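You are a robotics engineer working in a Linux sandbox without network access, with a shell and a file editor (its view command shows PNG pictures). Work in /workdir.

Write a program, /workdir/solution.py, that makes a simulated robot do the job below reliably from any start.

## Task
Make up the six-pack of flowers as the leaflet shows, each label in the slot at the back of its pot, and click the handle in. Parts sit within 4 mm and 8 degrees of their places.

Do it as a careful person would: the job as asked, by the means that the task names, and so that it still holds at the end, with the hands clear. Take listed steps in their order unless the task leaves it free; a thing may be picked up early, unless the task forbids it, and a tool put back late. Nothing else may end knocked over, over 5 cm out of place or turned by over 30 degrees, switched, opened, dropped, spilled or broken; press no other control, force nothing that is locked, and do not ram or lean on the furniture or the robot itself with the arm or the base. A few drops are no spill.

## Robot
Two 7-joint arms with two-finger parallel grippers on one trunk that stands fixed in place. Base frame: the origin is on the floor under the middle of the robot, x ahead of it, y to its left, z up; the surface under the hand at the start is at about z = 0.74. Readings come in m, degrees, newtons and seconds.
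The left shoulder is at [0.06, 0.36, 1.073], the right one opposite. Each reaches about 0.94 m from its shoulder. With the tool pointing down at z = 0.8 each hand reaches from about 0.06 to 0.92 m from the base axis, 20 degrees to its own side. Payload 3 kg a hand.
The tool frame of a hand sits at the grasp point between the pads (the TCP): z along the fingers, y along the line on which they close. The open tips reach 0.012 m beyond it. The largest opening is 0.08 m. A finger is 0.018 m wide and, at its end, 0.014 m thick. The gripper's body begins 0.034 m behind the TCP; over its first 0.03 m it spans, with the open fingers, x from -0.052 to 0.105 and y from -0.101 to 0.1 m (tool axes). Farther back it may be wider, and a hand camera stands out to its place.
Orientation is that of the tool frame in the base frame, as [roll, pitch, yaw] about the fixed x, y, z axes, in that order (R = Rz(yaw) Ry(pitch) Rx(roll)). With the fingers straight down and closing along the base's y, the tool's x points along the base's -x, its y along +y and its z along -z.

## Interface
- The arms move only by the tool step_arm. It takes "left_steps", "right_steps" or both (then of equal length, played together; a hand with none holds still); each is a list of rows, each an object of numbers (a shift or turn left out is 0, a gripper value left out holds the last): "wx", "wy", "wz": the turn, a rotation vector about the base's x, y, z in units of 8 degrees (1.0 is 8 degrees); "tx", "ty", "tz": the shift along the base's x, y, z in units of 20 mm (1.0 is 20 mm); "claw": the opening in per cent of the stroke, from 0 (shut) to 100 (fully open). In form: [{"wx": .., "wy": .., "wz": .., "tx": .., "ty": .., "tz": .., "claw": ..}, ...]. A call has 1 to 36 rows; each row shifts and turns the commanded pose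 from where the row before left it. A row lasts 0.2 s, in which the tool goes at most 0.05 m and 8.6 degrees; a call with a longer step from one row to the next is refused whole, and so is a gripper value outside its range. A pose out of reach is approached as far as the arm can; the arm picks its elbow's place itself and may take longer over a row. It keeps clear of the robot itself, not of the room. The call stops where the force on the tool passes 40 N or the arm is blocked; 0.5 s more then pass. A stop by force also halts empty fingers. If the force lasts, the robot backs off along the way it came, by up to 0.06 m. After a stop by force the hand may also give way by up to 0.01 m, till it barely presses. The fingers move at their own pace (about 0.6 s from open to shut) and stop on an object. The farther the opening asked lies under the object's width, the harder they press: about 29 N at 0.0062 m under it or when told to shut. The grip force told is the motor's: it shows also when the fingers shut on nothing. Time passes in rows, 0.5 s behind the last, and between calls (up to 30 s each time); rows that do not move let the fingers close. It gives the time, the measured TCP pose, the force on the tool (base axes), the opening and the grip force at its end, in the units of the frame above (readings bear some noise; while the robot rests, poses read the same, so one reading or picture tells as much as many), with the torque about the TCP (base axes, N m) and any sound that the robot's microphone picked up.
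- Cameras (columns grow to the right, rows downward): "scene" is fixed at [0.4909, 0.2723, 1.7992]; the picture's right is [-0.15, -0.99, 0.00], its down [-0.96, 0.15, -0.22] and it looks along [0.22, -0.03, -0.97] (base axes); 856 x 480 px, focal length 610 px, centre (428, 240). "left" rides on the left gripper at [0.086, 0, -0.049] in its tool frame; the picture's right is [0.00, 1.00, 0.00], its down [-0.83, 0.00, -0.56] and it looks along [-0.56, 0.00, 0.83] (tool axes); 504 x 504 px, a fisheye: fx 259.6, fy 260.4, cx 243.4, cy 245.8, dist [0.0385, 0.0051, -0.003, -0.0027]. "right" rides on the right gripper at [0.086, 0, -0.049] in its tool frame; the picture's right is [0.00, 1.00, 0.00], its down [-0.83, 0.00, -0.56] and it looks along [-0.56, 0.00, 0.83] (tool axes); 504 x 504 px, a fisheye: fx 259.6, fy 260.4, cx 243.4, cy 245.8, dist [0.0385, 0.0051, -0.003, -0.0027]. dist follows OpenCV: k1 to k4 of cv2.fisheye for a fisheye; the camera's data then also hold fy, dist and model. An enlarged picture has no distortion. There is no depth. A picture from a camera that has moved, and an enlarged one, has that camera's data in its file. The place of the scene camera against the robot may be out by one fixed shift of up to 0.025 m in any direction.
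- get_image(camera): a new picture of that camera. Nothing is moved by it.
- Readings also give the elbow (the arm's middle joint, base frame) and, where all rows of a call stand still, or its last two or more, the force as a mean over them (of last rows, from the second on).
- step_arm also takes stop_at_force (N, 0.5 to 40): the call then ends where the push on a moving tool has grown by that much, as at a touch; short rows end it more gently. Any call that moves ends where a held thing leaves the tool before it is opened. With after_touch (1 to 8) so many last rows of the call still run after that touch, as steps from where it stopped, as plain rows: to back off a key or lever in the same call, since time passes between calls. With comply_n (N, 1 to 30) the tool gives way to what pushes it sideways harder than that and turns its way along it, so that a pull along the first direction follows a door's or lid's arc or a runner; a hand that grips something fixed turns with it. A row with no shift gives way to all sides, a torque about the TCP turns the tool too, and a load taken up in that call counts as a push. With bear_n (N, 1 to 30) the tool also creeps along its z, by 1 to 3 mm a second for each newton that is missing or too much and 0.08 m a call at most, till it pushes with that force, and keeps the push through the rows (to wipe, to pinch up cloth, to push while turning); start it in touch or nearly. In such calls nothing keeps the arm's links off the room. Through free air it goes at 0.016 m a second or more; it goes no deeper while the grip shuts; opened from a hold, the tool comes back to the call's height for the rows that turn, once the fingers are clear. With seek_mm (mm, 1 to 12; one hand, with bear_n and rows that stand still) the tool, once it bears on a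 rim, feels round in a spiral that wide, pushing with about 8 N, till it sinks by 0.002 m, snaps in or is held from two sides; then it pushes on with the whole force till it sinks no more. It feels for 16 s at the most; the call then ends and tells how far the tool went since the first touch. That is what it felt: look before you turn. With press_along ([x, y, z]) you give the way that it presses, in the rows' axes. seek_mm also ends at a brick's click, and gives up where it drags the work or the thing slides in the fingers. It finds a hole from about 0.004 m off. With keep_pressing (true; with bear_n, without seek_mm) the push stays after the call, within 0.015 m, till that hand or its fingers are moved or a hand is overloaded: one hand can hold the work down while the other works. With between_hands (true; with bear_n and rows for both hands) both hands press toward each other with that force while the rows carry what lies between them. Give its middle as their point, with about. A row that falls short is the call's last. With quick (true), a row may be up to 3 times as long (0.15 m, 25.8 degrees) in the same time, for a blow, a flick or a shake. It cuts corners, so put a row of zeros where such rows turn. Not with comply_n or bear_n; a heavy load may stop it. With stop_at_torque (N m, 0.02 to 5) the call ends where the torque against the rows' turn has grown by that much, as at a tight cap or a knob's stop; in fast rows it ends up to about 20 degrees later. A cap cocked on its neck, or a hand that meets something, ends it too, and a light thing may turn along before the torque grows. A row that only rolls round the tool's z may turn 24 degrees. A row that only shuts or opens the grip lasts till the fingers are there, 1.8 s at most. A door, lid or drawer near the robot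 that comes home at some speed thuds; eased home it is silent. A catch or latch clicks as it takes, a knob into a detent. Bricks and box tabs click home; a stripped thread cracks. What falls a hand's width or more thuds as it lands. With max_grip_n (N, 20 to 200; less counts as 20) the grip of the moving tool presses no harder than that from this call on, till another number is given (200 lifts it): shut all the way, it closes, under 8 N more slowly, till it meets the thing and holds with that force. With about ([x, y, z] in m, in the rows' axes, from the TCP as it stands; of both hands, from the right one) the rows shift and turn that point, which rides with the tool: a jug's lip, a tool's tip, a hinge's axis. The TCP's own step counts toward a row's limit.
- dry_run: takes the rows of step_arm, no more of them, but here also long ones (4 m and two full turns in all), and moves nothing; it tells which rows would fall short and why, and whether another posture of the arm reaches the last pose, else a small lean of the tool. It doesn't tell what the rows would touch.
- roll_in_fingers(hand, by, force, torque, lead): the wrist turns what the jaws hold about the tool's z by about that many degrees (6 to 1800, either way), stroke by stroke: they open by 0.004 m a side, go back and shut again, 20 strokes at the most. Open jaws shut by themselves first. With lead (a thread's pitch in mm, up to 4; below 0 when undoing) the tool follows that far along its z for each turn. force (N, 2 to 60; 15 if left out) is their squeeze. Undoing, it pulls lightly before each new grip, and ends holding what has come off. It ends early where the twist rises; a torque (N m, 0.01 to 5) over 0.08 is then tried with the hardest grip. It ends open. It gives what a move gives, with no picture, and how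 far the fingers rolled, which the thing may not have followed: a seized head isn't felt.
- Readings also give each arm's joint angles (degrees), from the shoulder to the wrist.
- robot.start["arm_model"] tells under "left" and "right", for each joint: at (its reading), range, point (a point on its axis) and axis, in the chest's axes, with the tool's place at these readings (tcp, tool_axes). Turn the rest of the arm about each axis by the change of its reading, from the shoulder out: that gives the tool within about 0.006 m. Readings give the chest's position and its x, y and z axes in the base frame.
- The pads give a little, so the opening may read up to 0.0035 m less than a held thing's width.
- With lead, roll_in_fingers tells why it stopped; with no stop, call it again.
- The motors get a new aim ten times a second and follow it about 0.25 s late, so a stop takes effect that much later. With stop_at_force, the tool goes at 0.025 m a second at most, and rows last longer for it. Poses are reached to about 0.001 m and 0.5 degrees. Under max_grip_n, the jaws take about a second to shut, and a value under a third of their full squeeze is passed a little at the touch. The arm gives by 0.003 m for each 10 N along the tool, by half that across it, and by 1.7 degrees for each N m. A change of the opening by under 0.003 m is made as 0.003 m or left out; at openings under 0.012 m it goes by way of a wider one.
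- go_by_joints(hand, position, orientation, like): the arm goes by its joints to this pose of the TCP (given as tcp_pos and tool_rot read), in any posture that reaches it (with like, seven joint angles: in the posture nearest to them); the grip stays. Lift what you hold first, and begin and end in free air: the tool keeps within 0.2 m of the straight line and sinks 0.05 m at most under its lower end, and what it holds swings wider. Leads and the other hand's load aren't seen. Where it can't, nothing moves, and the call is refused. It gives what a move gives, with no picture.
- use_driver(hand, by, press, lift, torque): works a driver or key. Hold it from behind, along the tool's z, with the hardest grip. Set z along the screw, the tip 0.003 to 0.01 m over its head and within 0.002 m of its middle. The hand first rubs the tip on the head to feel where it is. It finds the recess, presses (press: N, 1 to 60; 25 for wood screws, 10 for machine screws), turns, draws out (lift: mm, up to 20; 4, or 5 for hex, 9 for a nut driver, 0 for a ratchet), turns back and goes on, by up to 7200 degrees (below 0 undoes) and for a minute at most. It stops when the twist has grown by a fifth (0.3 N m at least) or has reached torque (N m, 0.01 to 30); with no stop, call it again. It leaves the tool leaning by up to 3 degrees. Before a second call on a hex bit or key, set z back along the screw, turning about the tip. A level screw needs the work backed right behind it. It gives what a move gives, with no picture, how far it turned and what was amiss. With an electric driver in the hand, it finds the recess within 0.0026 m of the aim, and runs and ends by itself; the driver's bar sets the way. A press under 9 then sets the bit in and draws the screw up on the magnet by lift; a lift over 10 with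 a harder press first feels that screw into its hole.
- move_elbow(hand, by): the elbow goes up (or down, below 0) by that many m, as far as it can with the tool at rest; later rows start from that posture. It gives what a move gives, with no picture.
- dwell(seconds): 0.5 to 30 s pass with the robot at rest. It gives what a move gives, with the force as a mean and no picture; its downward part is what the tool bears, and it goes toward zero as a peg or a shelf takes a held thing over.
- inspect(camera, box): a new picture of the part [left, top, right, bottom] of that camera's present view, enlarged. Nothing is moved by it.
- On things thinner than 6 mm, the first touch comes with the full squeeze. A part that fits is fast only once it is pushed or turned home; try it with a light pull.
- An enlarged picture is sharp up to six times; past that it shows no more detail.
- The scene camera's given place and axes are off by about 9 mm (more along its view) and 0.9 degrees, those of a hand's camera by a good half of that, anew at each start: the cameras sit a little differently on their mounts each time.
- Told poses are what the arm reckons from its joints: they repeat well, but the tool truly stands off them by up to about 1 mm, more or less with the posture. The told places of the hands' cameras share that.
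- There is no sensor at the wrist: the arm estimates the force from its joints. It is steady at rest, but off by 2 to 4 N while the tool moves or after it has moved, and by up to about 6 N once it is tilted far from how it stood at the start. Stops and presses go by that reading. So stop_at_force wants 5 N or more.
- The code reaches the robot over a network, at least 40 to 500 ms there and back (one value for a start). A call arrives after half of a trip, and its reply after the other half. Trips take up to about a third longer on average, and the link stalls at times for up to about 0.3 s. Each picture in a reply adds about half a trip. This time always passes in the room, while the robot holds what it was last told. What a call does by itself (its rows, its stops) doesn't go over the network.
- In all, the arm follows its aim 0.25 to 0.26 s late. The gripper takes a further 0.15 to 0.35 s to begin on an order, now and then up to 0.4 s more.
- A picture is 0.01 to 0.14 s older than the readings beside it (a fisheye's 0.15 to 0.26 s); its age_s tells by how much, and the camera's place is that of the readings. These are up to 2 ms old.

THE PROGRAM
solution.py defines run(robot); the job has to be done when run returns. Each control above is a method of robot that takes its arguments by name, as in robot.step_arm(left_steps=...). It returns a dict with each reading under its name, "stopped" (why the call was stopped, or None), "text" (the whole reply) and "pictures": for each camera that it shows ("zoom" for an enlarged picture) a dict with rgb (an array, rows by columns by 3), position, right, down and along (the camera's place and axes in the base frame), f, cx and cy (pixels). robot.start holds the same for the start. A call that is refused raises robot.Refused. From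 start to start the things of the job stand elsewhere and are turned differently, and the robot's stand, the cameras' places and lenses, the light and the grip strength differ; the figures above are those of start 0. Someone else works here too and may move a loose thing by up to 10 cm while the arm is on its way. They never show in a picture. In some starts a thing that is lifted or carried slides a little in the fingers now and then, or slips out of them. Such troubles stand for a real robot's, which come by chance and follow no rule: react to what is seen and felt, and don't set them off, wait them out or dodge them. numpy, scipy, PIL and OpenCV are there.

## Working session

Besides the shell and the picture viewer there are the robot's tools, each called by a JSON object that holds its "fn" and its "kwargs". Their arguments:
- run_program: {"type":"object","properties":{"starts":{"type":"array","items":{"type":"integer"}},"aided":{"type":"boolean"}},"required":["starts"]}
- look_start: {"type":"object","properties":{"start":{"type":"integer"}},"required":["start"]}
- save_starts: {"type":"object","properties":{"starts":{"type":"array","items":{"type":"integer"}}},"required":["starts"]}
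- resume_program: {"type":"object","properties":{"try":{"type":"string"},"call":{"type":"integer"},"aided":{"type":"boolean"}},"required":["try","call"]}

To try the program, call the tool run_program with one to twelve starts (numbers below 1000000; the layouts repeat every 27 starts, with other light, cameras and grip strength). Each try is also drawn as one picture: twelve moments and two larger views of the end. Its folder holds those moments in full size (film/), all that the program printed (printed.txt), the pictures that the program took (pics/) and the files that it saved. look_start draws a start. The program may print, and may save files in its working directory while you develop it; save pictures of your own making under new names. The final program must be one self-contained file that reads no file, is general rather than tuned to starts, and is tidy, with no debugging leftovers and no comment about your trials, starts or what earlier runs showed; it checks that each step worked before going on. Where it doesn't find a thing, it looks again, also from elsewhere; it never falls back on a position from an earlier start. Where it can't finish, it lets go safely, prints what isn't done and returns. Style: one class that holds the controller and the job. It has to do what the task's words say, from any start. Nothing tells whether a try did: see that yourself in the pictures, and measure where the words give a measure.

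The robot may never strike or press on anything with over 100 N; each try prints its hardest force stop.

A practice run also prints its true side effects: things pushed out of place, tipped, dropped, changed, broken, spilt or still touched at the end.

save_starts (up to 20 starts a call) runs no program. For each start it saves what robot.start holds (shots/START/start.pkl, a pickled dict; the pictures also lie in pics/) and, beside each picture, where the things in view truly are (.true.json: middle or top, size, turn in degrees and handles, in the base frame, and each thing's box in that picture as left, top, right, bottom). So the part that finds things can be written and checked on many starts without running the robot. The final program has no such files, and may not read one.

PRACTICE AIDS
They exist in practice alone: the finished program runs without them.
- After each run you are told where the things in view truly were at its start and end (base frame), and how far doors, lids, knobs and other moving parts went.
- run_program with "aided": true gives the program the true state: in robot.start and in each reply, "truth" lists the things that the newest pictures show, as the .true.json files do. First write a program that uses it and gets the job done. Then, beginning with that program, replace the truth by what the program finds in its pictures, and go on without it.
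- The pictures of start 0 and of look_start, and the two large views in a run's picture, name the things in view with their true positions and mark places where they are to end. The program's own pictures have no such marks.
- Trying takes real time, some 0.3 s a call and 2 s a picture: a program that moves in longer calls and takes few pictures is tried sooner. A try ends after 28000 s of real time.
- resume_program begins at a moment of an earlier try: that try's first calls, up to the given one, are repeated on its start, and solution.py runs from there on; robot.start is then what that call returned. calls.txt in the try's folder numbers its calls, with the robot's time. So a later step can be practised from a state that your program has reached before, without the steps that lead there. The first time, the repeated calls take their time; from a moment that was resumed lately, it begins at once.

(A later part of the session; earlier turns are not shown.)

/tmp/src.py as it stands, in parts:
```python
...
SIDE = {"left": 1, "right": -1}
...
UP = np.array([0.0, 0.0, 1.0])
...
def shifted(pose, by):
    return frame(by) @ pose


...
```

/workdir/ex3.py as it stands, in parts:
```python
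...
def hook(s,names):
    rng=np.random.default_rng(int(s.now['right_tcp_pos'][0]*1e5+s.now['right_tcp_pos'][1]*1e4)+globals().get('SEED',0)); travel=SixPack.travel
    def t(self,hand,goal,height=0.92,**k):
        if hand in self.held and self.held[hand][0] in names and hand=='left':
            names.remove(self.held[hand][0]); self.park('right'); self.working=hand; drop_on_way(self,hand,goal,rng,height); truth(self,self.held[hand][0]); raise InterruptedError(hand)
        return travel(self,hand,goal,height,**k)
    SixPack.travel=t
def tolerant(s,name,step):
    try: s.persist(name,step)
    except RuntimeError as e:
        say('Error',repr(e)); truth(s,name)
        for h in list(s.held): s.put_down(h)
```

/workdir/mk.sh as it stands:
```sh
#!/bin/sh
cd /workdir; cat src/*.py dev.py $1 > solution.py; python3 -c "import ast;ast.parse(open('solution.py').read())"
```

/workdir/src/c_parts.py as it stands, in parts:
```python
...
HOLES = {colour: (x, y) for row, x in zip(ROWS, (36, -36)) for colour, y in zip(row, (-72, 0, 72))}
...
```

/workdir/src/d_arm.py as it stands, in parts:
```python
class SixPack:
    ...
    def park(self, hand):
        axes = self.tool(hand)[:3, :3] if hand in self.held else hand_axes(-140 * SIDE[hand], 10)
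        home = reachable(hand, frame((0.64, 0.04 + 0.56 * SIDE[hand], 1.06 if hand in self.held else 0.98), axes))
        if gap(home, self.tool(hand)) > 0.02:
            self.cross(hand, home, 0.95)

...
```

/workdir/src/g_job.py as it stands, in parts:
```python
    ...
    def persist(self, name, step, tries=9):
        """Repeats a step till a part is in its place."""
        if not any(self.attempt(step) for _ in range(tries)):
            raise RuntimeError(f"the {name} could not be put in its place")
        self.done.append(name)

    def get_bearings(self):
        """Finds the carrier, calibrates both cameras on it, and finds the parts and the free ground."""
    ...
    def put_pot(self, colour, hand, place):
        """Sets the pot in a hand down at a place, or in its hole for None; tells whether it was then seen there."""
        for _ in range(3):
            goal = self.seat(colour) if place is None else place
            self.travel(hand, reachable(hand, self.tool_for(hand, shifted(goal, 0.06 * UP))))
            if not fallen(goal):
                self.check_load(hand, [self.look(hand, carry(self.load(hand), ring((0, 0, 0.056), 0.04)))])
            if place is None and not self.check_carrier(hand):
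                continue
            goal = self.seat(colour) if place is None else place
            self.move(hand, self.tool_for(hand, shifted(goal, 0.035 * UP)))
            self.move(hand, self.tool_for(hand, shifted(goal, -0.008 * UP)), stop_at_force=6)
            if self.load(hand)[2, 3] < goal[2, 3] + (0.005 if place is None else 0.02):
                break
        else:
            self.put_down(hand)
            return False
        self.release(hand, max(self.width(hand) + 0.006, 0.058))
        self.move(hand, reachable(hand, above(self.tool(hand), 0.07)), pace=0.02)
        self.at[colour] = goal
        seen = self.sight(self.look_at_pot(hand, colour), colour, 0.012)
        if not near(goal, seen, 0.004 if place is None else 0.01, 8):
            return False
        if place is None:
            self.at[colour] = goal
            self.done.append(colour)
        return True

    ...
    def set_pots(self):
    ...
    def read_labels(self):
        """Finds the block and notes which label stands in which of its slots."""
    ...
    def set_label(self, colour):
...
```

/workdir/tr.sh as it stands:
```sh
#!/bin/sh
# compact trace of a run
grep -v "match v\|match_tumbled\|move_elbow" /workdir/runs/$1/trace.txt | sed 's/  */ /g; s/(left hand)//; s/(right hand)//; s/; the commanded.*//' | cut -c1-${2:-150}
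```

{"fn": "run_program", "kwargs": {"starts": [96,97,98,99,100,101]}}

```text
start 96: the program ran to its end; ended at 598 s after 294 calls; force stops 0; side effects: none; picture: runs/046_start96/film.png
truly, at the start (base frame, m): plant carrier middle [0.71, 0.22, 0.758], turned -98.0 degrees; pot deck middle [0.626, 0.494, 0.758], turned -94.0 degrees; red flower middle [0.833, -0.059, 0.768], turned -91.0 degrees; red label middle [0.61, -0.097, 0.78], turned -98.0 degrees; yellow flower middle [0.748, -0.202, 0.768], turned -76.0 degrees; yellow label middle [0.653, -0.158, 0.78], turned -98.0 degrees; purple flower middle [0.762, 0.037, 0.768], turned -82.0 degrees; purple label middle [0.667, -0.049, 0.78], turned -98.0 degrees; white flower middle [0.888, -0.201, 0.768], turned -79.0 degrees; white label middle [0.605, -0.152, 0.78], turned -98.0 degrees; orange flower middle [0.753, -0.082, 0.768], turned -88.0 degrees; orange label middle [0.62, -0.043, 0.78], turned -98.0 degrees; pink flower middle [0.837, 0.014, 0.768], turned -91.0 degrees; pink label middle [0.66, -0.104, 0.78], turned -98.0 degrees; carrier handle middle [0.823, 0.542, 0.819], turned -81.0 degrees; yellow flower leaves middle [0.744, -0.202, 0.822], turned to 0.0 degrees (shut 0.0, open 75.0)
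truly, at the end (base frame, m): plant carrier middle [0.71, 0.22, 0.758], turned -98.0 degrees; pot deck middle [0.711, 0.219, 0.771], turned -98.0 degrees; red flower middle [0.756, 0.286, 0.773], turned -97.0 degrees; red label middle [0.772, 0.284, 0.809], turned -97.0 degrees; yellow flower middle [0.747, 0.215, 0.773], turned -98.0 degrees; yellow label middle [0.762, 0.213, 0.809], turned -98.0 degrees; purple flower middle [0.736, 0.143, 0.773], turned -98.0 degrees; purple label middle [0.753, 0.14, 0.809], turned -98.0 degrees; white flower middle [0.685, 0.295, 0.773], turned -98.0 degrees; white label middle [0.702, 0.292, 0.809], turned -98.0 degrees; orange flower middle [0.675, 0.223, 0.773], turned -98.0 degrees; orange label middle [0.69, 0.221, 0.809], turned -98.0 degrees; pink flower middle [0.665, 0.154, 0.773], turned -98.0 degrees; pink label middle [0.682, 0.151, 0.809], turned -101.0 degrees; carrier handle middle [0.71, 0.22, 0.82], turned -98.0 degrees; deck rest middle [0.626, 0.494, 0.748], turned -94.0 degrees
truly, parts that move: yellow flower leaves turns from 0 (shut) to 75 (open) degrees: 0 at the start, 0 to 0 on the way, 0 at the end; purple flower leaves turns from 0 (shut) to 75 (open) degrees: -0 at the start, -0 to -0 on the way, -0 at the end; white flower leaves turns from 0 (shut) to 75 (open) degrees: -0 at the start, -0 to -0 on the way, -0 at the end; orange flower leaves turns from 0 (shut) to 75 (open) degrees: -0 at the start, -0 to -0 on the way, -0 at the end; red flower leaves turns from 0 (shut) to 75 (open) degrees: 0 at the start, 0 to 0 on the way, 0 at the end; pink flower leaves turns from 0 (shut) to 75 (open) degrees: -0 at the start, -0.2 to 2.2 on the way, -0 at the end

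start 97: the program ran to its end; ended at 759 s after 331 calls; force stops 1, the hardest at 40 N; side effects: none; picture: runs/046_start97/film.png
truly, at the start (base frame, m): plant carrier middle [0.72, 0.203, 0.758], turned -110.0 degrees; pot deck middle [0.633, 0.493, 0.758], turned -88.0 degrees; red flower middle [0.866, -0.045, 0.768], turned -93.0 degrees; red label middle [0.631, -0.097, 0.78], turned -88.0 degrees; yellow flower middle [0.752, -0.177, 0.768], turned -79.0 degrees; yellow label middle [0.684, -0.15, 0.78], turned -88.0 degrees; purple flower middle [0.776, 0.009, 0.768], turned -94.0 degrees; purple label middle [0.679, -0.04, 0.78], turned -88.0 degrees; white flower middle [0.842, -0.114, 0.768], turned -89.0 degrees; white label middle [0.636, -0.152, 0.78], turned -88.0 degrees; orange flower middle [0.747, -0.065, 0.768], turned -101.0 degrees; orange label middle [0.632, -0.042, 0.78], turned -88.0 degrees; pink flower middle [0.877, 0.039, 0.768], turned -94.0 degrees; pink label middle [0.682, -0.095, 0.78], turned -88.0 degrees; carrier handle middle [0.805, 0.507, 0.819], turned -78.0 degrees; yellow flower leaves middle [0.748, -0.176, 0.822], turned to 0.0 degrees (shut 0.0, open 75.0)
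truly, at the end (base frame, m): plant carrier middle [0.721, 0.204, 0.758], turned -110.0 degrees; pot deck middle [0.72, 0.204, 0.771], turned -110.0 degrees; red flower middle [0.778, 0.259, 0.773], turned -110.0 degrees; red label middle [0.792, 0.253, 0.809], turned -110.0 degrees; yellow flower middle [0.755, 0.192, 0.773], turned -109.0 degrees; yellow label middle [0.769, 0.187, 0.809], turned -110.0 degrees; purple flower middle [0.73, 0.123, 0.773], turned -110.0 degrees; purple label middle [0.744, 0.118, 0.809], turned -110.0 degrees; white flower middle [0.711, 0.283, 0.773], turned -110.0 degrees; white label middle [0.725, 0.278, 0.809], turned -110.0 degrees; orange flower middle [0.686, 0.216, 0.773], turned -110.0 degrees; orange label middle [0.702, 0.21, 0.809], turned -110.0 degrees; pink flower middle [0.663, 0.149, 0.773], turned -110.0 degrees; pink label middle [0.679, 0.143, 0.809], turned -112.0 degrees; carrier handle middle [0.721, 0.204, 0.82], turned -110.0 degrees; deck rest middle [0.633, 0.493, 0.748], turned -88.0 degrees
truly, parts that move: yellow flower leaves turns from 0 (shut) to 75 (open) degrees: 0 at the start, 0 to 0 on the way, 0 at the end; purple flower leaves turns from 0 (shut) to 75 (open) degrees: -0 at the start, -0 to -0 on the way, -0 at the end; orange flower leaves turns from 0 (shut) to 75 (open) degrees: -0 at the start, -0 to -0 on the way, -0 at the end; white flower leaves turns from 0 (shut) to 75 (open) degrees: -0 at the start, -0 to -0 on the way, -0 at the end; red flower leaves turns from 0 (shut) to 75 (open) degrees: 0 at the start, 0 to 0 on the way, 0 at the end; pink flower leaves turns from 0 (shut) to 75 (open) degrees: -0 at the start, -0.2 to 0.1 on the way, -0 at the end

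start 98: the program ran to its end; ended at 584 s after 288 calls; force stops 0; side effects: none; picture: runs/046_start98/film.png
truly, at the start (base frame, m): plant carrier middle [0.764, 0.21, 0.758], turned -84.0 degrees; pot deck middle [0.658, 0.492, 0.758], turned -88.0 degrees; red flower middle [0.87, -0.069, 0.768], turned -66.0 degrees; red label middle [0.611, -0.104, 0.78], turned -106.0 degrees; yellow flower middle [0.749, -0.206, 0.768], turned -121.0 degrees; yellow label middle [0.645, -0.171, 0.78], turned -106.0 degrees; purple flower middle [0.758, -0.004, 0.768], turned -76.0 degrees; purple label middle [0.675, -0.065, 0.78], turned -106.0 degrees; white flower middle [0.882, -0.187, 0.768], turned -80.0 degrees; white label middle [0.598, -0.158, 0.78], turned -106.0 degrees; orange flower middle [0.624, 0.039, 0.768], turned -58.0 degrees; orange label middle [0.629, -0.052, 0.78], turned -106.0 degrees; pink flower middle [0.855, 0.018, 0.768], turned -91.0 degrees; pink label middle [0.66, -0.118, 0.78], turned -106.0 degrees; carrier handle middle [0.84, 0.51, 0.819], turned -99.0 degrees; yellow flower leaves middle [0.747, -0.203, 0.822], turned to 0.0 degrees (shut 0.0, open 75.0)
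truly, at the end (base frame, m): plant carrier middle [0.764, 0.21, 0.758], turned -84.0 degrees; pot deck middle [0.764, 0.21, 0.771], turned -84.0 degrees; red flower middle [0.792, 0.285, 0.773], turned -84.0 degrees; red label middle [0.808, 0.286, 0.809], turned -84.0 degrees; yellow flower middle [0.8, 0.213, 0.773], turned -84.0 degrees; yellow label middle [0.817, 0.214, 0.809], turned -84.0 degrees; purple flower middle [0.807, 0.141, 0.773], turned -84.0 degrees; purple label middle [0.823, 0.142, 0.809], turned -84.0 degrees; white flower middle [0.721, 0.278, 0.773], turned -85.0 degrees; white label middle [0.736, 0.279, 0.809], turned -84.0 degrees; orange flower middle [0.728, 0.206, 0.773], turned -85.0 degrees; orange label middle [0.746, 0.208, 0.809], turned -85.0 degrees; pink flower middle [0.735, 0.135, 0.773], turned -84.0 degrees; pink label middle [0.753, 0.135, 0.809], turned -85.0 degrees; carrier handle middle [0.764, 0.21, 0.82], turned -84.0 degrees; deck rest middle [0.658, 0.492, 0.748], turned -88.0 degrees
truly, parts that move: yellow flower leaves turns from 0 (shut) to 75 (open) degrees: 0 at the start, 0 to 0 on the way, 0 at the end; orange flower leaves turns from 0 (shut) to 75 (open) degrees: -0 at the start, -0 to -0 on the way, -0 at the end; purple flower leaves turns from 0 (shut) to 75 (open) degrees: -0 at the start, -0 to -0 on the way, -0 at the end; pink flower leaves turns from 0 (shut) to 75 (open) degrees: -0 at the start, -0 to 1.7 on the way, -0 at the end; white flower leaves turns from 0 (shut) to 75 (open) degrees: -0 at the start, -0 to -0 on the way, -0 at the end; red flower leaves turns from 0 (shut) to 75 (open) degrees: 0 at the start, 0 to 0 on the way, 0 at the end

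start 99: the program ran to its end; ended at 690 s after 320 calls; force stops 0; side effects: none; picture: runs/046_start99/film.png
truly, at the start (base frame, m): plant carrier middle [0.729, 0.215, 0.758], turned -80.0 degrees; pot deck middle [0.643, 0.487, 0.758], turned -76.0 degrees; red flower middle [0.857, -0.085, 0.768], turned -93.0 degrees; red label middle [0.616, -0.124, 0.78], turned -101.0 degrees; yellow flower middle [0.745, -0.162, 0.768], turned -88.0 degrees; yellow label middle [0.655, -0.188, 0.78], turned -101.0 degrees; purple flower middle [0.769, 0.021, 0.768], turned -84.0 degrees; purple label middle [0.676, -0.08, 0.78], turned -101.0 degrees; white flower middle [0.846, -0.163, 0.768], turned -77.0 degrees; white label middle [0.608, -0.179, 0.78], turned -101.0 degrees; orange flower middle [0.756, -0.066, 0.768], turned -85.0 degrees; orange label middle [0.629, -0.071, 0.78], turned -101.0 degrees; pink flower middle [0.86, 0.023, 0.768], turned -110.0 degrees; pink label middle [0.665, -0.134, 0.78], turned -101.0 degrees; carrier handle middle [0.841, 0.539, 0.819], turned -88.0 degrees; yellow flower leaves middle [0.741, -0.161, 0.822], turned to 0.0 degrees (shut 0.0, open 75.0)
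truly, at the end (base frame, m): plant carrier middle [0.729, 0.215, 0.758], turned -80.0 degrees; pot deck middle [0.728, 0.215, 0.771], turned -80.0 degrees; red flower middle [0.752, 0.291, 0.773], turned -81.0 degrees; red label middle [0.767, 0.294, 0.809], turned -81.0 degrees; yellow flower middle [0.765, 0.221, 0.773], turned -80.0 degrees; yellow label middle [0.782, 0.224, 0.809], turned -80.0 degrees; purple flower middle [0.776, 0.15, 0.773], turned -80.0 degrees; purple label middle [0.792, 0.153, 0.809], turned -80.0 degrees; white flower middle [0.68, 0.28, 0.773], turned -80.0 degrees; white label middle [0.695, 0.282, 0.809], turned -80.0 degrees; orange flower middle [0.693, 0.208, 0.773], turned -81.0 degrees; orange label middle [0.708, 0.21, 0.809], turned -80.0 degrees; pink flower middle [0.705, 0.137, 0.773], turned -80.0 degrees; pink label middle [0.723, 0.141, 0.809], turned -83.0 degrees; carrier handle middle [0.729, 0.215, 0.82], turned -80.0 degrees; deck rest middle [0.643, 0.487, 0.748], turned -76.0 degrees
truly, parts that move: yellow flower leaves turns from 0 (shut) to 75 (open) degrees: 0 at the start, 0 to 0 on the way, 0 at the end; purple flower leaves turns from 0 (shut) to 75 (open) degrees: -0 at the start, -0 to -0 on the way, -0 at the end; orange flower leaves turns from 0 (shut) to 75 (open) degrees: -0 at the start, -0 to -0 on the way, -0 at the end; red flower leaves turns from 0 (shut) to 75 (open) degrees: 0 at the start, -0.4 to 1.8 on the way, 0 at the end; white flower leaves turns from 0 (shut) to 75 (open) degrees: -0 at the start, -0 to -0 on the way, -0 at the end; pink flower leaves turns from 0 (shut) to 75 (open) degrees: -0 at the start, -0 to 0.1 on the way, -0 at the end

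start 100: the program ran to its end; ended at 567 s after 257 calls; force stops 0; side effects: none; picture: runs/046_start100/film.png
truly, at the start (base frame, m): plant carrier middle [0.716, 0.229, 0.758], turned -106.0 degrees; pot deck middle [0.639, 0.501, 0.758], turned -95.0 degrees; red flower middle [0.758, -0.094, 0.768], turned -75.0 degrees; red label middle [0.606, -0.127, 0.78], turned -76.0 degrees; yellow flower middle [0.734, -0.202, 0.768], turned -93.0 degrees; yellow label middle [0.669, -0.168, 0.78], turned -76.0 degrees; purple flower middle [0.746, 0.032, 0.768], turned -100.0 degrees; purple label middle [0.642, -0.061, 0.78], turned -76.0 degrees; white flower middle [0.813, -0.218, 0.768], turned -82.0 degrees; white label middle [0.622, -0.18, 0.78], turned -76.0 degrees; orange flower middle [0.626, 0.034, 0.768], turned -128.0 degrees; orange label middle [0.595, -0.073, 0.78], turned -76.0 degrees; pink flower middle [0.825, 0.009, 0.768], turned -82.0 degrees; pink label middle [0.655, -0.115, 0.78], turned -76.0 degrees; carrier handle middle [0.836, 0.538, 0.819], turned -91.0 degrees; yellow flower leaves middle [0.731, -0.2, 0.822], turned to 0.0 degrees (shut 0.0, open 75.0)
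truly, at the end (base frame, m): plant carrier middle [0.716, 0.229, 0.758], turned -106.0 degrees; pot deck middle [0.716, 0.229, 0.771], turned -106.0 degrees; red flower middle [0.771, 0.288, 0.773], turned -107.0 degrees; red label middle [0.786, 0.284, 0.809], turned -107.0 degrees; yellow flower middle [0.751, 0.218, 0.773], turned -106.0 degrees; yellow label middle [0.766, 0.214, 0.809], turned -106.0 degrees; purple flower middle [0.73, 0.15, 0.773], turned -106.0 degrees; purple label middle [0.745, 0.146, 0.809], turned -106.0 degrees; white flower middle [0.701, 0.308, 0.773], turned -106.0 degrees; white label middle [0.717, 0.304, 0.809], turned -106.0 degrees; orange flower middle [0.681, 0.239, 0.773], turned -106.0 degrees; orange label middle [0.696, 0.235, 0.809], turned -106.0 degrees; pink flower middle [0.661, 0.171, 0.773], turned -106.0 degrees; pink label middle [0.679, 0.166, 0.809], turned -106.0 degrees; carrier handle middle [0.716, 0.229, 0.82], turned -106.0 degrees; deck rest middle [0.639, 0.501, 0.748], turned -95.0 degrees
truly, parts that move: yellow flower leaves turns from 0 (shut) to 75 (open) degrees: 0 at the start, 0 to 0 on the way, 0 at the end; orange flower leaves turns from 0 (shut) to 75 (open) degrees: -0 at the start, -0 to -0 on the way, -0 at the end; purple flower leaves turns from 0 (shut) to 75 (open) degrees: -0 at the start, -0 to -0 on the way, -0 at the end; red flower leaves turns from 0 (shut) to 75 (open) degrees: 0 at the start, 0 to 0 on the way, 0 at the end; pink flower leaves turns from 0 (shut) to 75 (open) degrees: -0 at the start, -0 to 2.2 on the way, -0 at the end; white flower leaves turns from 0 (shut) to 75 (open) degrees: -0 at the start, -0 to -0 on the way, -0 at the end

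start 101: the program ran to its end; ended at 627 s after 307 calls; force stops 0; side effects: none; picture: runs/046_start101/film.png
truly, at the start (base frame, m): plant carrier middle [0.742, 0.208, 0.758], turned -82.0 degrees; pot deck middle [0.649, 0.496, 0.758], turned -103.0 degrees; red flower middle [0.881, -0.081, 0.768], turned -98.0 degrees; red label middle [0.595, -0.036, 0.78], turned -82.0 degrees; yellow flower middle [0.744, -0.179, 0.768], turned -81.0 degrees; yellow label middle [0.653, -0.084, 0.78], turned -82.0 degrees; purple flower middle [0.744, 0.012, 0.768], turned -69.0 degrees; purple label middle [0.638, 0.025, 0.78], turned -82.0 degrees; white flower middle [0.902, -0.156, 0.768], turned -87.0 degrees; white label middle [0.605, -0.09, 0.78], turned -82.0 degrees; orange flower middle [0.744, -0.101, 0.768], turned -107.0 degrees; orange label middle [0.59, 0.019, 0.78], turned -82.0 degrees; pink flower middle [0.852, 0.017, 0.768], turned -95.0 degrees; pink label middle [0.645, -0.03, 0.78], turned -82.0 degrees; carrier handle middle [0.823, 0.545, 0.819], turned -101.0 degrees; yellow flower leaves middle [0.74, -0.178, 0.822], turned to 0.0 degrees (shut 0.0, open 75.0)
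truly, at the end (base frame, m): plant carrier middle [0.742, 0.208, 0.758], turned -82.0 degrees; pot deck middle [0.742, 0.208, 0.771], turned -82.0 degrees; red flower middle [0.767, 0.285, 0.773], turned -82.0 degrees; red label middle [0.782, 0.287, 0.809], turned -82.0 degrees; yellow flower middle [0.778, 0.212, 0.773], turned -82.0 degrees; yellow label middle [0.795, 0.215, 0.809], turned -82.0 degrees; purple flower middle [0.788, 0.141, 0.773], turned -82.0 degrees; purple label middle [0.803, 0.144, 0.809], turned -82.0 degrees; white flower middle [0.696, 0.274, 0.773], turned -82.0 degrees; white label middle [0.712, 0.277, 0.809], turned -82.0 degrees; orange flower middle [0.706, 0.203, 0.773], turned -82.0 degrees; orange label middle [0.722, 0.206, 0.809], turned -81.0 degrees; pink flower middle [0.716, 0.132, 0.773], turned -81.0 degrees; pink label middle [0.734, 0.134, 0.809], turned -81.0 degrees; carrier handle middle [0.742, 0.208, 0.82], turned -82.0 degrees; deck rest middle [0.649, 0.496, 0.748], turned -103.0 degrees
truly, parts that move: yellow flower leaves turns from 0 (shut) to 75 (open) degrees: 0 at the start, 0 to 0 on the way, 0 at the end; purple flower leaves turns from 0 (shut) to 75 (open) degrees: -0 at the start, -0 to -0 on the way, -0 at the end; orange flower leaves turns from 0 (shut) to 75 (open) degrees: -0 at the start, -0 to -0 on the way, -0 at the end; pink flower leaves turns from 0 (shut) to 75 (open) degrees: -0 at the start, -0 to 0.1 on the way, -0 at the end; red flower leaves turns from 0 (shut) to 75 (open) degrees: 0 at the start, 0 to 0 on the way, 0 at the end; white flower leaves turns from 0 (shut) to 75 (open) degrees: -0 at the start, -0 to -0 on the way, -0 at the end
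```

```bash
cd /workdir && python3 sm.py 046 190
```

```text
== 046_start96 294   597.9
== 046_start97 331   758.7
 98 move right STOP [788.3 7.0 794.7|179.8 -30.1 -11.9] err [1. 0.2 9.2] F [ 0.3 -0.6 0.3] w 0.0517 2 (right hand): the force on the tool passed its limit at 40 N (the readings are from afte
== 046_start98 288   584.4
== 046_start99 320   690
 66 match v24 orange None 0.06
 66 < take_pot False
 66 > search (purple red pink orange white)
104 TEXT stopped in row 5 (right hand): the held thing left the tool; the commanded pose is now the measured one
104 SLIP [830.7 -85.1 909.6|-179.8 -30.0 -2.7] 0.0335
105 > search (red pink orange white)
126 match v44 red None 0.24
126 match v44 red None 0.28
128 move right STOP [599.9 137.7 801.0|-179.5 -64.8 -10.6] err [-0.3 -0.1 15.7] F [0.4 0.8 1.4] w 0.0517 2 (right hand): touch; the commanded pose now l
== 046_start100 257   566.8
203 match v66 pink label None 0.53
== 046_start101 307   627.1
245 match v78 pink label None 0.40
```

```bash
cd /workdir && ./tr.sh 046_start97 260 | awk '$1>=50 && $1<=112'; sed -n '94,102p' runs/046_start97/calls.txt | cut -c1-900; ls runs/046_start97 runs/046_start97/film
```

```text
 52 claw right 0 -> 0.0515
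 52 < take_pot True
 52 > put_pot yellow right [861.8 -277.2 740.0|0.0 0.0 -18.2]
 56 move right STOP [844.0 -270.1 799.0|-179.9 -24.7 -18.2] err [0.6 0.3 9.6] F [-0.4 0.6 1.1] w 0.0515 2 : touch
 57 claw right 0.058 -> 0.0575
 59 < put_pot True
 59 > take_pot orange left [861.8 122.8 740.0|0.0 0.0 -7.7]
 66 claw left 0 -> 0.0515
 66 < take_pot True
 66 > put_pot orange left [861.8 122.8 740.0|0.0 0.0 -7.7]
 70 move left STOP [843.2 124.4 799.0|179.9 -25.3 -7.9] err [ 0.1 -0.7 9.2] F [ 0.1 -2.2 1.3] w 0.0515 2 : touch
 71 claw left 0.058 -> 0.0575
 73 < put_pot True
 73 > take_pot purple left None
 79 claw left 0 -> 0.0517
 79 < take_pot True
 79 > put_pot purple left None
 84 move left STOP [715.6 127.5 799.7|179.9 -30.1 -20.1] err [-0.2 -0.4 9.1] F [-0.5 -3.1 0.7] w 0.0517 2 : touch
 85 claw left 0.058 -> 0.0578
 87 < put_pot True
 87 > take_pot yellow right [801.8 2.8 740.0|0.0 0.0 -12.0]
 94 claw right 0 -> 0.0517
 94 < take_pot True
 94 > put_pot yellow right [801.8 2.8 740.0|0.0 0.0 -12.0]
 98 move right STOP [788.3 7.0 794.7|179.8 -30.1 -11.9] err [1. 0.2 9.2] F [ 0.3 -0.6 0.3] w 0.0517 2 : the force on the tool passed its limit at 40 N (the readings are from after the
 99 claw right 0.058 -> 0.0578
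101 < put_pot True
101 > take_pot yellow left None
108 claw left 0 -> 0.0517
108 < take_pot True
108 > put_pot yellow left None
94 256.2 s step_arm
95 260.8 s step_arm
96 261.2 s inspect
97 262.7 s step_arm
98 265.5 s step_arm
99 267.3 s step_arm
100 269.2 s step_arm
101 269.5 s inspect
102 275.6 s step_arm
runs/046_start97:
calls.txt
dev.pkl
film
film.png
pics
printed.txt
solution.py
trace.txt

runs/046_start97/film:
00_0s.png
01_42s.png
02_75s.png
03_112s.png
04_156s.png
05_204s.png
06_256s.png
07_327s.png
08_405s.png
09_507s.png
10_631s.png
11_759s.png
```

```bash
cd /workdir && python3 - <<'E'
def rep(p,a,b):
    s=open(p).read(); assert s.count(a)==1,(p,a,s.count(a)); open(p,'w').write(s.replace(a,b))
rep('src/g_job.py','shifted(goal, -0.008 * UP)), stop_at_force=6)','shifted(goal, -0.008 * UP)), pace=0.002, stop_at_force=6)')
E
cp ex3.py ex4.py; cat >> ex4.py <<'E'
def experiment(s):
    hook(s,{'deck','red label','pink label','handle'})
    s.get_bearings(); s.persist("deck", s.lay_deck); s.set_pots(); s.read_labels()
    for c in HOLES: tolerant(s,c+' label',lambda: s.set_label(c))
    tolerant(s,'handle',s.fit_handle)
    for h in SIDE: s.park(h)
E
./mk.sh ex4.py
```

```text
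(no output)
```

{"fn": "run_program", "kwargs": {"starts": [102,103,104,105], "aided": true}}

```text
start 102: the program ran to its end; ended at 1133 s after 419 calls; force stops 0; side effects: none; picture: runs/047_start102/film.png
truly, at the start (base frame, m): plant carrier middle [0.71, 0.202, 0.758], turned -97.0 degrees; pot deck middle [0.633, 0.477, 0.758], turned -98.0 degrees; red flower middle [0.905, -0.081, 0.768], turned -78.0 degrees; red label middle [0.627, -0.094, 0.78], turned -96.0 degrees; yellow flower middle [0.762, -0.204, 0.768], turned -92.0 degrees; yellow label middle [0.671, -0.154, 0.78], turned -96.0 degrees; purple flower middle [0.75, 0.013, 0.768], turned -90.0 degrees; purple label middle [0.683, -0.045, 0.78], turned -96.0 degrees; white flower middle [0.89, -0.173, 0.768], turned -64.0 degrees; white label middle [0.624, -0.149, 0.78], turned -96.0 degrees; orange flower middle [0.765, -0.068, 0.768], turned -91.0 degrees; orange label middle [0.635, -0.04, 0.78], turned -96.0 degrees; pink flower middle [0.852, -0.001, 0.768], turned -110.0 degrees; pink label middle [0.677, -0.099, 0.78], turned -96.0 degrees; carrier handle middle [0.828, 0.501, 0.819], turned -73.0 degrees; yellow flower leaves middle [0.759, -0.202, 0.822], turned to 0.0 degrees (shut 0.0, open 75.0)
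truly, at the end (base frame, m): plant carrier middle [0.71, 0.202, 0.758], turned -97.0 degrees; pot deck middle [0.71, 0.202, 0.771], turned -97.0 degrees; red flower middle [0.754, 0.27, 0.773], turned -97.0 degrees; red label middle [0.627, -0.094, 0.78], turned -96.0 degrees; yellow flower middle [0.746, 0.197, 0.773], turned -97.0 degrees; yellow label middle [0.671, -0.154, 0.78], turned -96.0 degrees; purple flower middle [0.738, 0.125, 0.773], turned -97.0 degrees; purple label middle [0.683, -0.045, 0.78], turned -96.0 degrees; white flower middle [0.927, -0.292, 0.763], turned -106.0 degrees; white label middle [0.624, -0.149, 0.78], turned -96.0 degrees; orange flower middle [0.674, 0.206, 0.773], turned -97.0 degrees; orange label middle [0.635, -0.04, 0.78], turned -96.0 degrees; pink flower middle [0.666, 0.135, 0.773], turned -97.0 degrees; pink label middle [0.677, -0.099, 0.78], turned -96.0 degrees; carrier handle middle [0.828, 0.501, 0.819], turned -73.0 degrees; deck rest middle [0.633, 0.477, 0.748], turned -98.0 degrees
truly, parts that move: yellow flower leaves turns from 0 (shut) to 75 (open) degrees: 0 at the start, 0 to 0 on the way, 0 at the end; purple flower leaves turns from 0 (shut) to 75 (open) degrees: -0 at the start, -0 to -0 on the way, -0 at the end; orange flower leaves turns from 0 (shut) to 75 (open) degrees: -0 at the start, -0 to -0 on the way, -0 at the end; white flower leaves turns from 0 (shut) to 75 (open) degrees: -0 at the start, -0 to -0 on the way, 0 at the end; pink flower leaves turns from 0 (shut) to 75 (open) degrees: -0 at the start, -0 to -0 on the way, -0 at the end; red flower leaves turns from 0 (shut) to 75 (open) degrees: 0 at the start, 0 to 0 on the way, 0 at the end
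t the remaining pots")
RuntimeError: no way was found to set the remaining pots

start 103: the program ran to its end; ended at 1475 s after 423 calls; force stops 0; side effects: none; picture: runs/047_start103/film.png
truly, at the start (base frame, m): plant carrier middle [0.746, 0.211, 0.758], turned -102.0 degrees; pot deck middle [0.626, 0.512, 0.758], turned -85.0 degrees; red flower middle [0.835, -0.077, 0.768], turned -87.0 degrees; red label middle [0.604, -0.1, 0.78], turned -68.0 degrees; yellow flower middle [0.746, -0.188, 0.768], turned -97.0 degrees; yellow label middle [0.671, -0.133, 0.78], turned -68.0 degrees; purple flower middle [0.749, -0.007, 0.768], turned -68.0 degrees; purple label middle [0.631, -0.031, 0.78], turned -68.0 degrees; white flower middle [0.833, -0.164, 0.768], turned -83.0 degrees; white label middle [0.627, -0.151, 0.78], turned -68.0 degrees; orange flower middle [0.762, -0.101, 0.768], turned -88.0 degrees; orange label middle [0.586, -0.048, 0.78], turned -68.0 degrees; pink flower middle [0.83, 0.006, 0.768], turned -105.0 degrees; pink label middle [0.651, -0.082, 0.78], turned -68.0 degrees; carrier handle middle [0.822, 0.506, 0.819], turned -79.0 degrees; yellow flower leaves middle [0.743, -0.186, 0.822], turned to 0.0 degrees (shut 0.0, open 75.0)
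truly, at the end (base frame, m): plant carrier middle [0.746, 0.213, 0.758], turned -102.0 degrees; pot deck middle [0.746, 0.213, 0.771], turned -102.0 degrees; red flower middle [0.796, 0.276, 0.773], turned -102.0 degrees; red label middle [0.811, 0.273, 0.809], turned 78.0 degrees; yellow flower middle [0.781, 0.206, 0.773], turned -102.0 degrees; yellow label middle [0.795, 0.202, 0.809], turned -102.0 degrees; purple flower middle [0.765, 0.135, 0.773], turned -102.0 degrees; purple label middle [0.782, 0.131, 0.809], turned -102.0 degrees; white flower middle [0.726, 0.292, 0.773], turned -102.0 degrees; white label middle [0.741, 0.289, 0.809], turned -102.0 degrees; orange flower middle [0.711, 0.221, 0.773], turned -102.0 degrees; orange label middle [0.727, 0.218, 0.809], turned -102.0 degrees; pink flower middle [0.696, 0.15, 0.773], turned -102.0 degrees; pink label middle [0.731, 0.153, 0.774], turned 158.0 degrees; carrier handle middle [0.746, 0.213, 0.82], turned -102.0 degrees; deck rest middle [0.626, 0.512, 0.748], turned -85.0 degrees
truly, parts that move: yellow flower leaves turns from 0 (shut) to 75 (open) degrees: 0 at the start, 0 to 0 on the way, 0 at the end; purple flower leaves turns from 0 (shut) to 75 (open) degrees: -0 at the start, -0 to -0 on the way, -0 at the end; pink flower leaves turns from 0 (shut) to 75 (open) degrees: -0 at the start, -0 to -0 on the way, -0 at the end; orange flower leaves turns from 0 (shut) to 75 (open) degrees: -0 at the start, -0 to -0 on the way, -0 at the end; red flower leaves turns from 0 (shut) to 75 (open) degrees: 0 at the start, 0 to 0 on the way, 0 at the end; white flower leaves turns from 0 (shut) to 75 (open) degrees: -0 at the start, -0 to -0 on the way, -0 at the end

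start 104: the program ran to its end; ended at 1312 s after 461 calls; force stops 0; side effects: none; picture: runs/047_start104/film.png
truly, at the start (base frame, m): plant carrier middle [0.731, 0.213, 0.758], turned -105.0 degrees; pot deck middle [0.639, 0.519, 0.758], turned -83.0 degrees; red flower middle [0.894, -0.075, 0.768], turned -78.0 degrees; red label middle [0.606, -0.095, 0.78], turned -99.0 degrees; yellow flower middle [0.758, -0.21, 0.768], turned -105.0 degrees; yellow label middle [0.647, -0.157, 0.78], turned -99.0 degrees; purple flower middle [0.758, 0.023, 0.768], turned -73.0 degrees; purple label middle [0.664, -0.048, 0.78], turned -99.0 degrees; white flower middle [0.881, -0.192, 0.768], turned -89.0 degrees; white label middle [0.6, -0.15, 0.78], turned -99.0 degrees; orange flower middle [0.737, -0.111, 0.768], turned -93.0 degrees; orange label middle [0.617, -0.041, 0.78], turned -99.0 degrees; pink flower middle [0.839, 0.003, 0.768], turned -104.0 degrees; pink label middle [0.656, -0.103, 0.78], turned -99.0 degrees; carrier handle middle [0.821, 0.532, 0.819], turned -69.0 degrees; orange flower leaves middle [0.732, -0.112, 0.821], turned to -0.0 degrees (shut 0.0, open 75.0)
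truly, at the end (base frame, m): plant carrier middle [0.731, 0.212, 0.758], turned -106.0 degrees; pot deck middle [0.731, 0.213, 0.771], turned -105.0 degrees; red flower middle [0.784, 0.272, 0.773], turned -106.0 degrees; red label middle [0.801, 0.267, 0.809], turned -106.0 degrees; yellow flower middle [0.766, 0.202, 0.773], turned -105.0 degrees; yellow label middle [0.783, 0.197, 0.809], turned -105.0 degrees; purple flower middle [0.747, 0.133, 0.773], turned -105.0 degrees; purple label middle [0.764, 0.128, 0.809], turned -105.0 degrees; white flower middle [0.716, 0.291, 0.773], turned -105.0 degrees; white label middle [0.731, 0.287, 0.809], turned -105.0 degrees; orange flower middle [0.697, 0.221, 0.773], turned -105.0 degrees; orange label middle [0.714, 0.216, 0.809], turned -105.0 degrees; pink flower middle [0.677, 0.153, 0.773], turned -105.0 degrees; pink label middle [0.694, 0.149, 0.809], turned -105.0 degrees; carrier handle middle [0.731, 0.212, 0.82], turned -106.0 degrees; deck rest middle [0.639, 0.519, 0.748], turned -83.0 degrees
truly, parts that move: orange flower leaves turns from 0 (shut) to 75 (open) degrees: -0 at the start, -0 to -0 on the way, -0 at the end; purple flower leaves turns from 0 (shut) to 75 (open) degrees: -0 at the start, -0 to -0 on the way, -0 at the end; yellow flower leaves turns from 0 (shut) to 75 (open) degrees: 0 at the start, 0 to 0 on the way, 0 at the end; white flower leaves turns from 0 (shut) to 75 (open) degrees: -0 at the start, -0 to -0 on the way, -0 at the end; red flower leaves turns from 0 (shut) to 75 (open) degrees: 0 at the start, 0 to 0 on the way, 0 at the end; pink flower leaves turns from 0 (shut) to 75 (open) degrees: -0 at the start, -0 to 0.1 on the way, -0 at the end

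start 105: the program ran to its end; ended at 1929 s after 518 calls; force stops 0; side effects: none; picture: runs/047_start105/film.png
truly, at the start (base frame, m): plant carrier middle [0.743, 0.235, 0.758], turned -92.0 degrees; pot deck middle [0.672, 0.545, 0.758], turned -94.0 degrees; red flower middle [0.881, -0.066, 0.768], turned -107.0 degrees; red label middle [0.595, -0.03, 0.78], turned -104.0 degrees; yellow flower middle [0.659, -0.186, 0.768], turned -60.0 degrees; yellow label middle [0.631, -0.095, 0.78], turned -104.0 degrees; purple flower middle [0.728, 0.01, 0.768], turned -87.0 degrees; purple label middle [0.657, 0.012, 0.78], turned -104.0 degrees; white flower middle [0.75, -0.189, 0.768], turned -55.0 degrees; white label middle [0.584, -0.084, 0.78], turned -104.0 degrees; orange flower middle [0.757, -0.074, 0.768], turned -110.0 degrees; orange label middle [0.611, 0.023, 0.78], turned -104.0 degrees; pink flower middle [0.832, 0.032, 0.768], turned -75.0 degrees; pink label middle [0.644, -0.042, 0.78], turned -104.0 degrees; carrier handle middle [0.824, 0.538, 0.819], turned -93.0 degrees; yellow flower leaves middle [0.655, -0.186, 0.822], turned to 0.0 degrees (shut 0.0, open 75.0)
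truly, at the end (base frame, m): plant carrier middle [0.743, 0.235, 0.758], turned -92.0 degrees; pot deck middle [0.742, 0.236, 0.771], turned -92.0 degrees; red flower middle [0.781, 0.307, 0.773], turned -92.0 degrees; red label middle [0.687, -0.03, 0.75], turned -109.0 degrees; yellow flower middle [0.779, 0.234, 0.773], turned -91.0 degrees; yellow label middle [0.796, 0.234, 0.809], turned -92.0 degrees; purple flower middle [0.776, 0.163, 0.773], turned -92.0 degrees; purple label middle [0.792, 0.163, 0.809], turned -92.0 degrees; white flower middle [0.708, 0.309, 0.773], turned -92.0 degrees; white label middle [0.724, 0.308, 0.809], turned -92.0 degrees; orange flower middle [0.706, 0.238, 0.773], turned -92.0 degrees; orange label middle [0.724, 0.237, 0.809], turned -92.0 degrees; pink flower middle [0.704, 0.165, 0.773], turned -92.0 degrees; pink label middle [0.722, 0.165, 0.809], turned -92.0 degrees; carrier handle middle [0.743, 0.235, 0.82], turned -92.0 degrees; deck rest middle [0.672, 0.545, 0.748], turned -94.0 degrees
truly, parts that move: yellow flower leaves turns from 0 (shut) to 75 (open) degrees: 0 at the start, 0 to 0 on the way, 0 at the end; purple flower leaves turns from 0 (shut) to 75 (open) degrees: -0 at the start, -0 to -0 on the way, -0 at the end; pink flower leaves turns from 0 (shut) to 75 (open) degrees: -0 at the start, -0 to 1.9 on the way, -0 at the end; white flower leaves turns from 0 (shut) to 75 (open) degrees: -0 at the start, -0 to -0 on the way, -0 at the end; red flower leaves turns from 0 (shut) to 75 (open) degrees: 0 at the start, 0 to 0 on the way, 0 at the end; orange flower leaves turns from 0 (shut) to 75 (open) degrees: -0 at the start, -0 to -0 on the way, -0 at the end
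```

```bash
cd /workdir && ./tr.sh 047_start102 170 | grep -v HELD | awk '$1>=45' | sed -E 's/([0-9]{2,})\.[0-9]\b/\1/g' | grep -v "claw\|True" | head -90
```

```text
 48 plan_regain deck -> (deck left [630 475 755|-0.1 0.2 -8.3] [0.0 3.0 6.0|180 -18 90])
 48 > take_stray deck left [630 475 755|-0.1 0.2 -8.3]
 55 > line_up 0.01
 66 < line_up [710 201 769|0.0 0.0 -6.8]
 71 plan_loosening -> None
 71 plan_pots -> ((purple left None) (orange left [881 241 740|0.0 0.0 -3.8]) (yellow right [791 -118 740|0.0 0.0 -15]) (yellow left None) (white right [881
 71 > take_pot purple left None
 77 > put_pot purple left None
 82 move left STOP [723 126 800|-179 -29 -6.8] err [ 0.4 -0.5 8.4] F [-0.5 1.6 0.5] w 0.0514 20 : touch
 85 TRUE purple flower [0.738, 0.125, 0.773] -7 tilt 0 was [0.737, 0.127, 0.833]
 85 > take_pot orange left [881 241 740|0.0 0.0 -3.8]
 91 > put_pot orange left [881 241 740|0.0 0.0 -3.8]
 95 move left STOP [863 243 798|179 -25 -3.4] err [ 0.4 -0. 8.5] F [0.4 1.9 0. ] w 0.0514 21 : touch
 98 TRUE orange flower [0.881, 0.242, 0.768] -4 tilt 0 was [0.882, 0.243, 0.828]
 98 > take_pot yellow right [791 -118 740|0.0 0.0 -15]
105 > put_pot yellow right [791 -118 740|0.0 0.0 -15]
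109 move right STOP [777 -113 797|180 -30 -15] err [ 1. 0.4 11. ] F [-0.3 -2.5 -2.2] w 0.0518 19 : touch
112 TRUE yellow flower [0.79, -0.116, 0.768] -15 tilt 0 was [0.792, -0.118, 0.828]
112 > take_pot yellow left None
119 > put_pot yellow left None
124 move left STOP [732 199 799|179 -29 -6.6] err [0.4 0.2 8.5] F [-0.5 2.6 0.7] w 0.0518 20 : touch
127 TRUE yellow flower [0.746, 0.197, 0.773] -7 tilt 0 was [0.746, 0.197, 0.833]
127 > take_pot white right [881 -278 740|0.0 0.0 -17]
134 > put_pot white right [881 -278 740|0.0 0.0 -17]
138 move right STOP [866 -272 796|-179 -34 -18] err [-0.4 0.1 8.4] F [ 0. -1. -2.6] w 0.0518 22 : touch
141 TRUE white flower [0.882, -0.277, 0.768] -18 tilt 0 was [0.881, -0.278, 0.825]
141 > take_pot pink left [821 41 740|0.0 0.0 -10]
148 > put_pot pink left [821 41 740|0.0 0.0 -10]
152 move left STOP [807 44 794|179 -30 -10] err [0.5 0.2 8.4] F [0.6 1.9 2.1] w 0.0514 20 : touch
155 TRUE pink flower [0.822, 0.042, 0.768] -10 tilt 0 was [0.821, 0.041, 0.828]
155 > take_pot red right [791 -118 740|0.0 0.0 -15]
162 > put_pot red right [791 -118 740|0.0 0.0 -15]
166 move right STOP [780 -114 795|-179 -34 -15] err [-0.1 0.3 8.4] F [-1. 0.3 -1.6] w 0.0518 20 : touch
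169 TRUE red flower [0.79, -0.118, 0.768] -15 tilt 0 was [0.792, -0.118, 0.828]
169 > take_pot red left None
176 > put_pot red left None
181 move left STOP [740 270 801|180 -29 -6.4] err [0.4 0.2 8.6] F [0.8 1.4 1.6] w 0.0514 21 : touch
184 TRUE red flower [0.754, 0.27, 0.773] -7 tilt 0 was [0.755, 0.27, 0.833]
184 > take_pot orange left None
190 > put_pot orange left None
195 move left STOP [660 206 800|-179 -29 -6.8] err [ 0. -0.5 8.2] F [-0.1 2.1 1.1] w 0.0518 20 : touch
198 TRUE orange flower [0.674, 0.206, 0.773] -7 tilt 0 was [0.674, 0.207, 0.832]
198 > take_pot pink left None
204 > put_pot pink left None
209 move left STOP [651 136 800|-179 -30 -6.4] err [-0.2 0.6 8.6] F [0.5 2.1 0.1] w 0.0518 21 : touch
212 TRUE pink flower [0.666, 0.135, 0.773] -7 tilt 0 was [0.667, 0.134, 0.833]
212 > take_pot white right [791 -118 740|0.0 0.0 -15]
219 > put_pot white right [791 -118 740|0.0 0.0 -15]
220 TEXT stopped in row 6 : the held thing left the tool
220 SLIP [865 -270 919|179 -29 -17] 0.0347
221 > search (white)
223 TRUE white flower [0.927, -0.292, 0.763] -16 tilt 83 was [0.882, -0.277, 0.768]
223 < search v74
223 plan_loosening -> None
223 plan_pots -> ((white right [821 -78 740|0.0 0.0 -14]) (white left None))
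223 > take_pot white right [821 -78 740|0.0 0.0 -14]
225 < take_pot False
225 > search (white)
227 < search v76
227 plan_loosening -> None
227 plan_pots -> ((white right [821 -78 740|0.0 0.0 -14]) (white left None))
227 > take_pot white right [821 -78 740|0.0 0.0 -14]
229 < take_pot False
229 > search (white)
231 < search v78
231 plan_loosening -> None
231 plan_pots -> ((white right [821 -78 740|0.0 0.0 -14]) (white left None))
231 > take_pot white right [821 -78 740|0.0 0.0 -14]
233 < take_pot False
233 > search (white)
235 < search v80
235 plan_loosening -> None
235 plan_pots -> ((white right [821 -78 740|0.0 0.0 -14]) (white left None))
235 > take_pot white right [821 -78 740|0.0 0.0 -14]
237 < take_pot False
237 > search (white)
239 < search v82
239 plan_loosening -> None
239 plan_pots -> ((white right [821 -38 740|0.0 0.0 -12]) (white left None))
239 > take_pot white right [821 -38 740|0.0 0.0 -12]
241 < take_pot False
241 > search (white)
243 < search v84
243 plan_loosening -> None
243 plan_pots -> ((white right [821 -78 740|0.0 0.0 -14]) (white left None))
243 > take_pot white right [821 -78 740|0.0 0.0 -14]
245 < take_pot False
245 > search (white)
247 < search v86
247 plan_loosening -> None
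```

```bash
cd /workdir && ./tr.sh 047_start105 170 | grep -v HELD | sed -E 's/([0-9]{2,})\.[0-9]\b/\1/g' | sed -n '/DROP red label/,/set_label white/p' | head -60; echo; ./tr.sh 047_start103 170 | grep -v HELD | sed -E 's/([0-9]{2,})\.[0-9]\b/\1/g' | sed -n '/DROP pink label/,/set_label orange/p' | head -30
```

```text
218 DROP red label [639 44 846|-0.3 0.2 -11]
219 T red label [0.612, -0.026, 0.772] -14 78
220 claw left 0.07 -> 0.0696
220 > set_label red
220 > find_stray red label
222 TRUE red label [0.61, -0.026, 0.766] -14 tilt 90 was [0.595, -0.03, 0.78]
226 spot_stray red label 0.11 -> [574 -15 766|88 83 74]
233 plan_regain red label -> (red label right [-20 -0.0 16|180 -40 -0.0] ([608 -24 765|0.0 0.0 -13] [608 7.8 765|0.0 0.0 -13] [608 40 765|0.0 
233 > drag_label red label right [-20 -0.0 16|180 -40 -0.0]
236 move right STOP [588 -20 782|-179 -40 -14] err [ 0.3 -0.4 8.3] F [1.6 2. 3.6] w 0 13 : touch
238 < drag_label False
238 < set_label False
238 > set_label red
238 > find_stray red label
241 TRUE red label [0.553, 0.016, 0.741] -86 tilt 90 was [0.61, -0.026, 0.766]
245 spot_stray red label 0.11 -> [549 51 741|-144 89 130]
252 plan_regain red label -> (red label left [3.8 2.2 16|-180 20 -150] ([552 16 740|0.0 0.0 -85] [562 34 740|0.0 0.0 -82] [572 51 740|0.0 0.
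252 > drag_label red label left [3.8 2.2 16|-180 20 -150]
254 move left STOP [555 13 756|179 19 124] err [0.3 0.4 8.1] F [-0.5 -0.4 -1.4] w 0 14 : touch
256 < drag_label False
256 < set_label False
256 > set_label red
256 > find_stray red label
258 TRUE red label [0.588, 0.078, 0.741] -91 tilt 90 was [0.553, 0.016, 0.741]
262 spot_stray red label 0.11 -> [587 114 741|-112 88 156]
269 plan_regain red label -> (red label left [-8.2 0.0 20|-0.0 90 0.0] 0.011 [738 19 740|45 90 0.0])
269 > lay_stray red label left [-8.2 0.0 20|-0.0 90 0.0]
269 > take_stray red label left [588 113 740|-159 90 108]
272 move left STOP [587 93 752|-180 -0.2 88] err [ 0.1 -0.6 3.2] F [ 1. 0. -1.5] w 0.0186 3 : touch
273 claw left 0 -> 0.0104
274 < take_stray True
274 > put_down left [738 19 740|45 90 0.0]
275 TEXT heard: thud
275 TEXT stopped in row 12 : the held thing left the tool
275 SLIP [741 12 918|-179 -0.2 131] 0
276 claw left 0.07 -> 0.0699
276 > set_label red
276 > find_stray red label
278 TRUE red label [0.687, -0.03, 0.75] -19 tilt 80 was [0.588, 0.078, 0.741]
282 spot_stray red label 0.11 -> None
288 spot_stray red label 0.11 -> None
295 spot_stray red label 0.11 -> None
302 spot_stray red label 0.11 -> None
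309 spot_stray red label 0.11 -> None
316 spot_stray red label 0.11 -> None
322 spot_stray red label 0.11 -> None
328 spot_stray red label 0.11 -> None
328 Error RuntimeError('the red label slipped out of the hand and was not found again')
329 T red label [0.687, -0.03, 0.75] -19 80
329 > set_label pink
334 claw left 0 -> 0.0007
336 DROP pink label [673 40 848|-0.3 -0.1 -9.7]
337 T pink label [0.646, -0.043, 0.78] -14 5
338 claw left 0.07 -> 0.0697
338 > set_label pink
338 > find_stray pink label
344 spot_stray pink label 0.11 -> [641 -40 744|0.1 5.4 -15]
351 plan_regain pink label -> (pink label left [642 -40 744|0.4 5.2 -14] [0.0 0.0 73|-180 0.0 90])
351 > take_stray pink label left [642 -40 744|0.4 5.2 -14]
354 claw left 0 -> 0.0007

296 DROP pink label [713 148 808|0.3 -0.2 -12]
297 T pink label [0.731, 0.152, 0.774] -113 90
298 claw left 0.07 -> 0.0698
298 > set_label pink
298 > find_stray pink label
300 TRUE pink label [0.731, 0.152, 0.774] -113 tilt 90 was [0.652, -0.082, 0.78]
304 spot_stray pink label 0.11 -> [718 120 784|161 81 -131]
311 Error RuntimeError("the pink label has slipped to where the fingers don't get at it")
312 T pink label [0.731, 0.152, 0.774] -113 90
312 > set_label orange
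```

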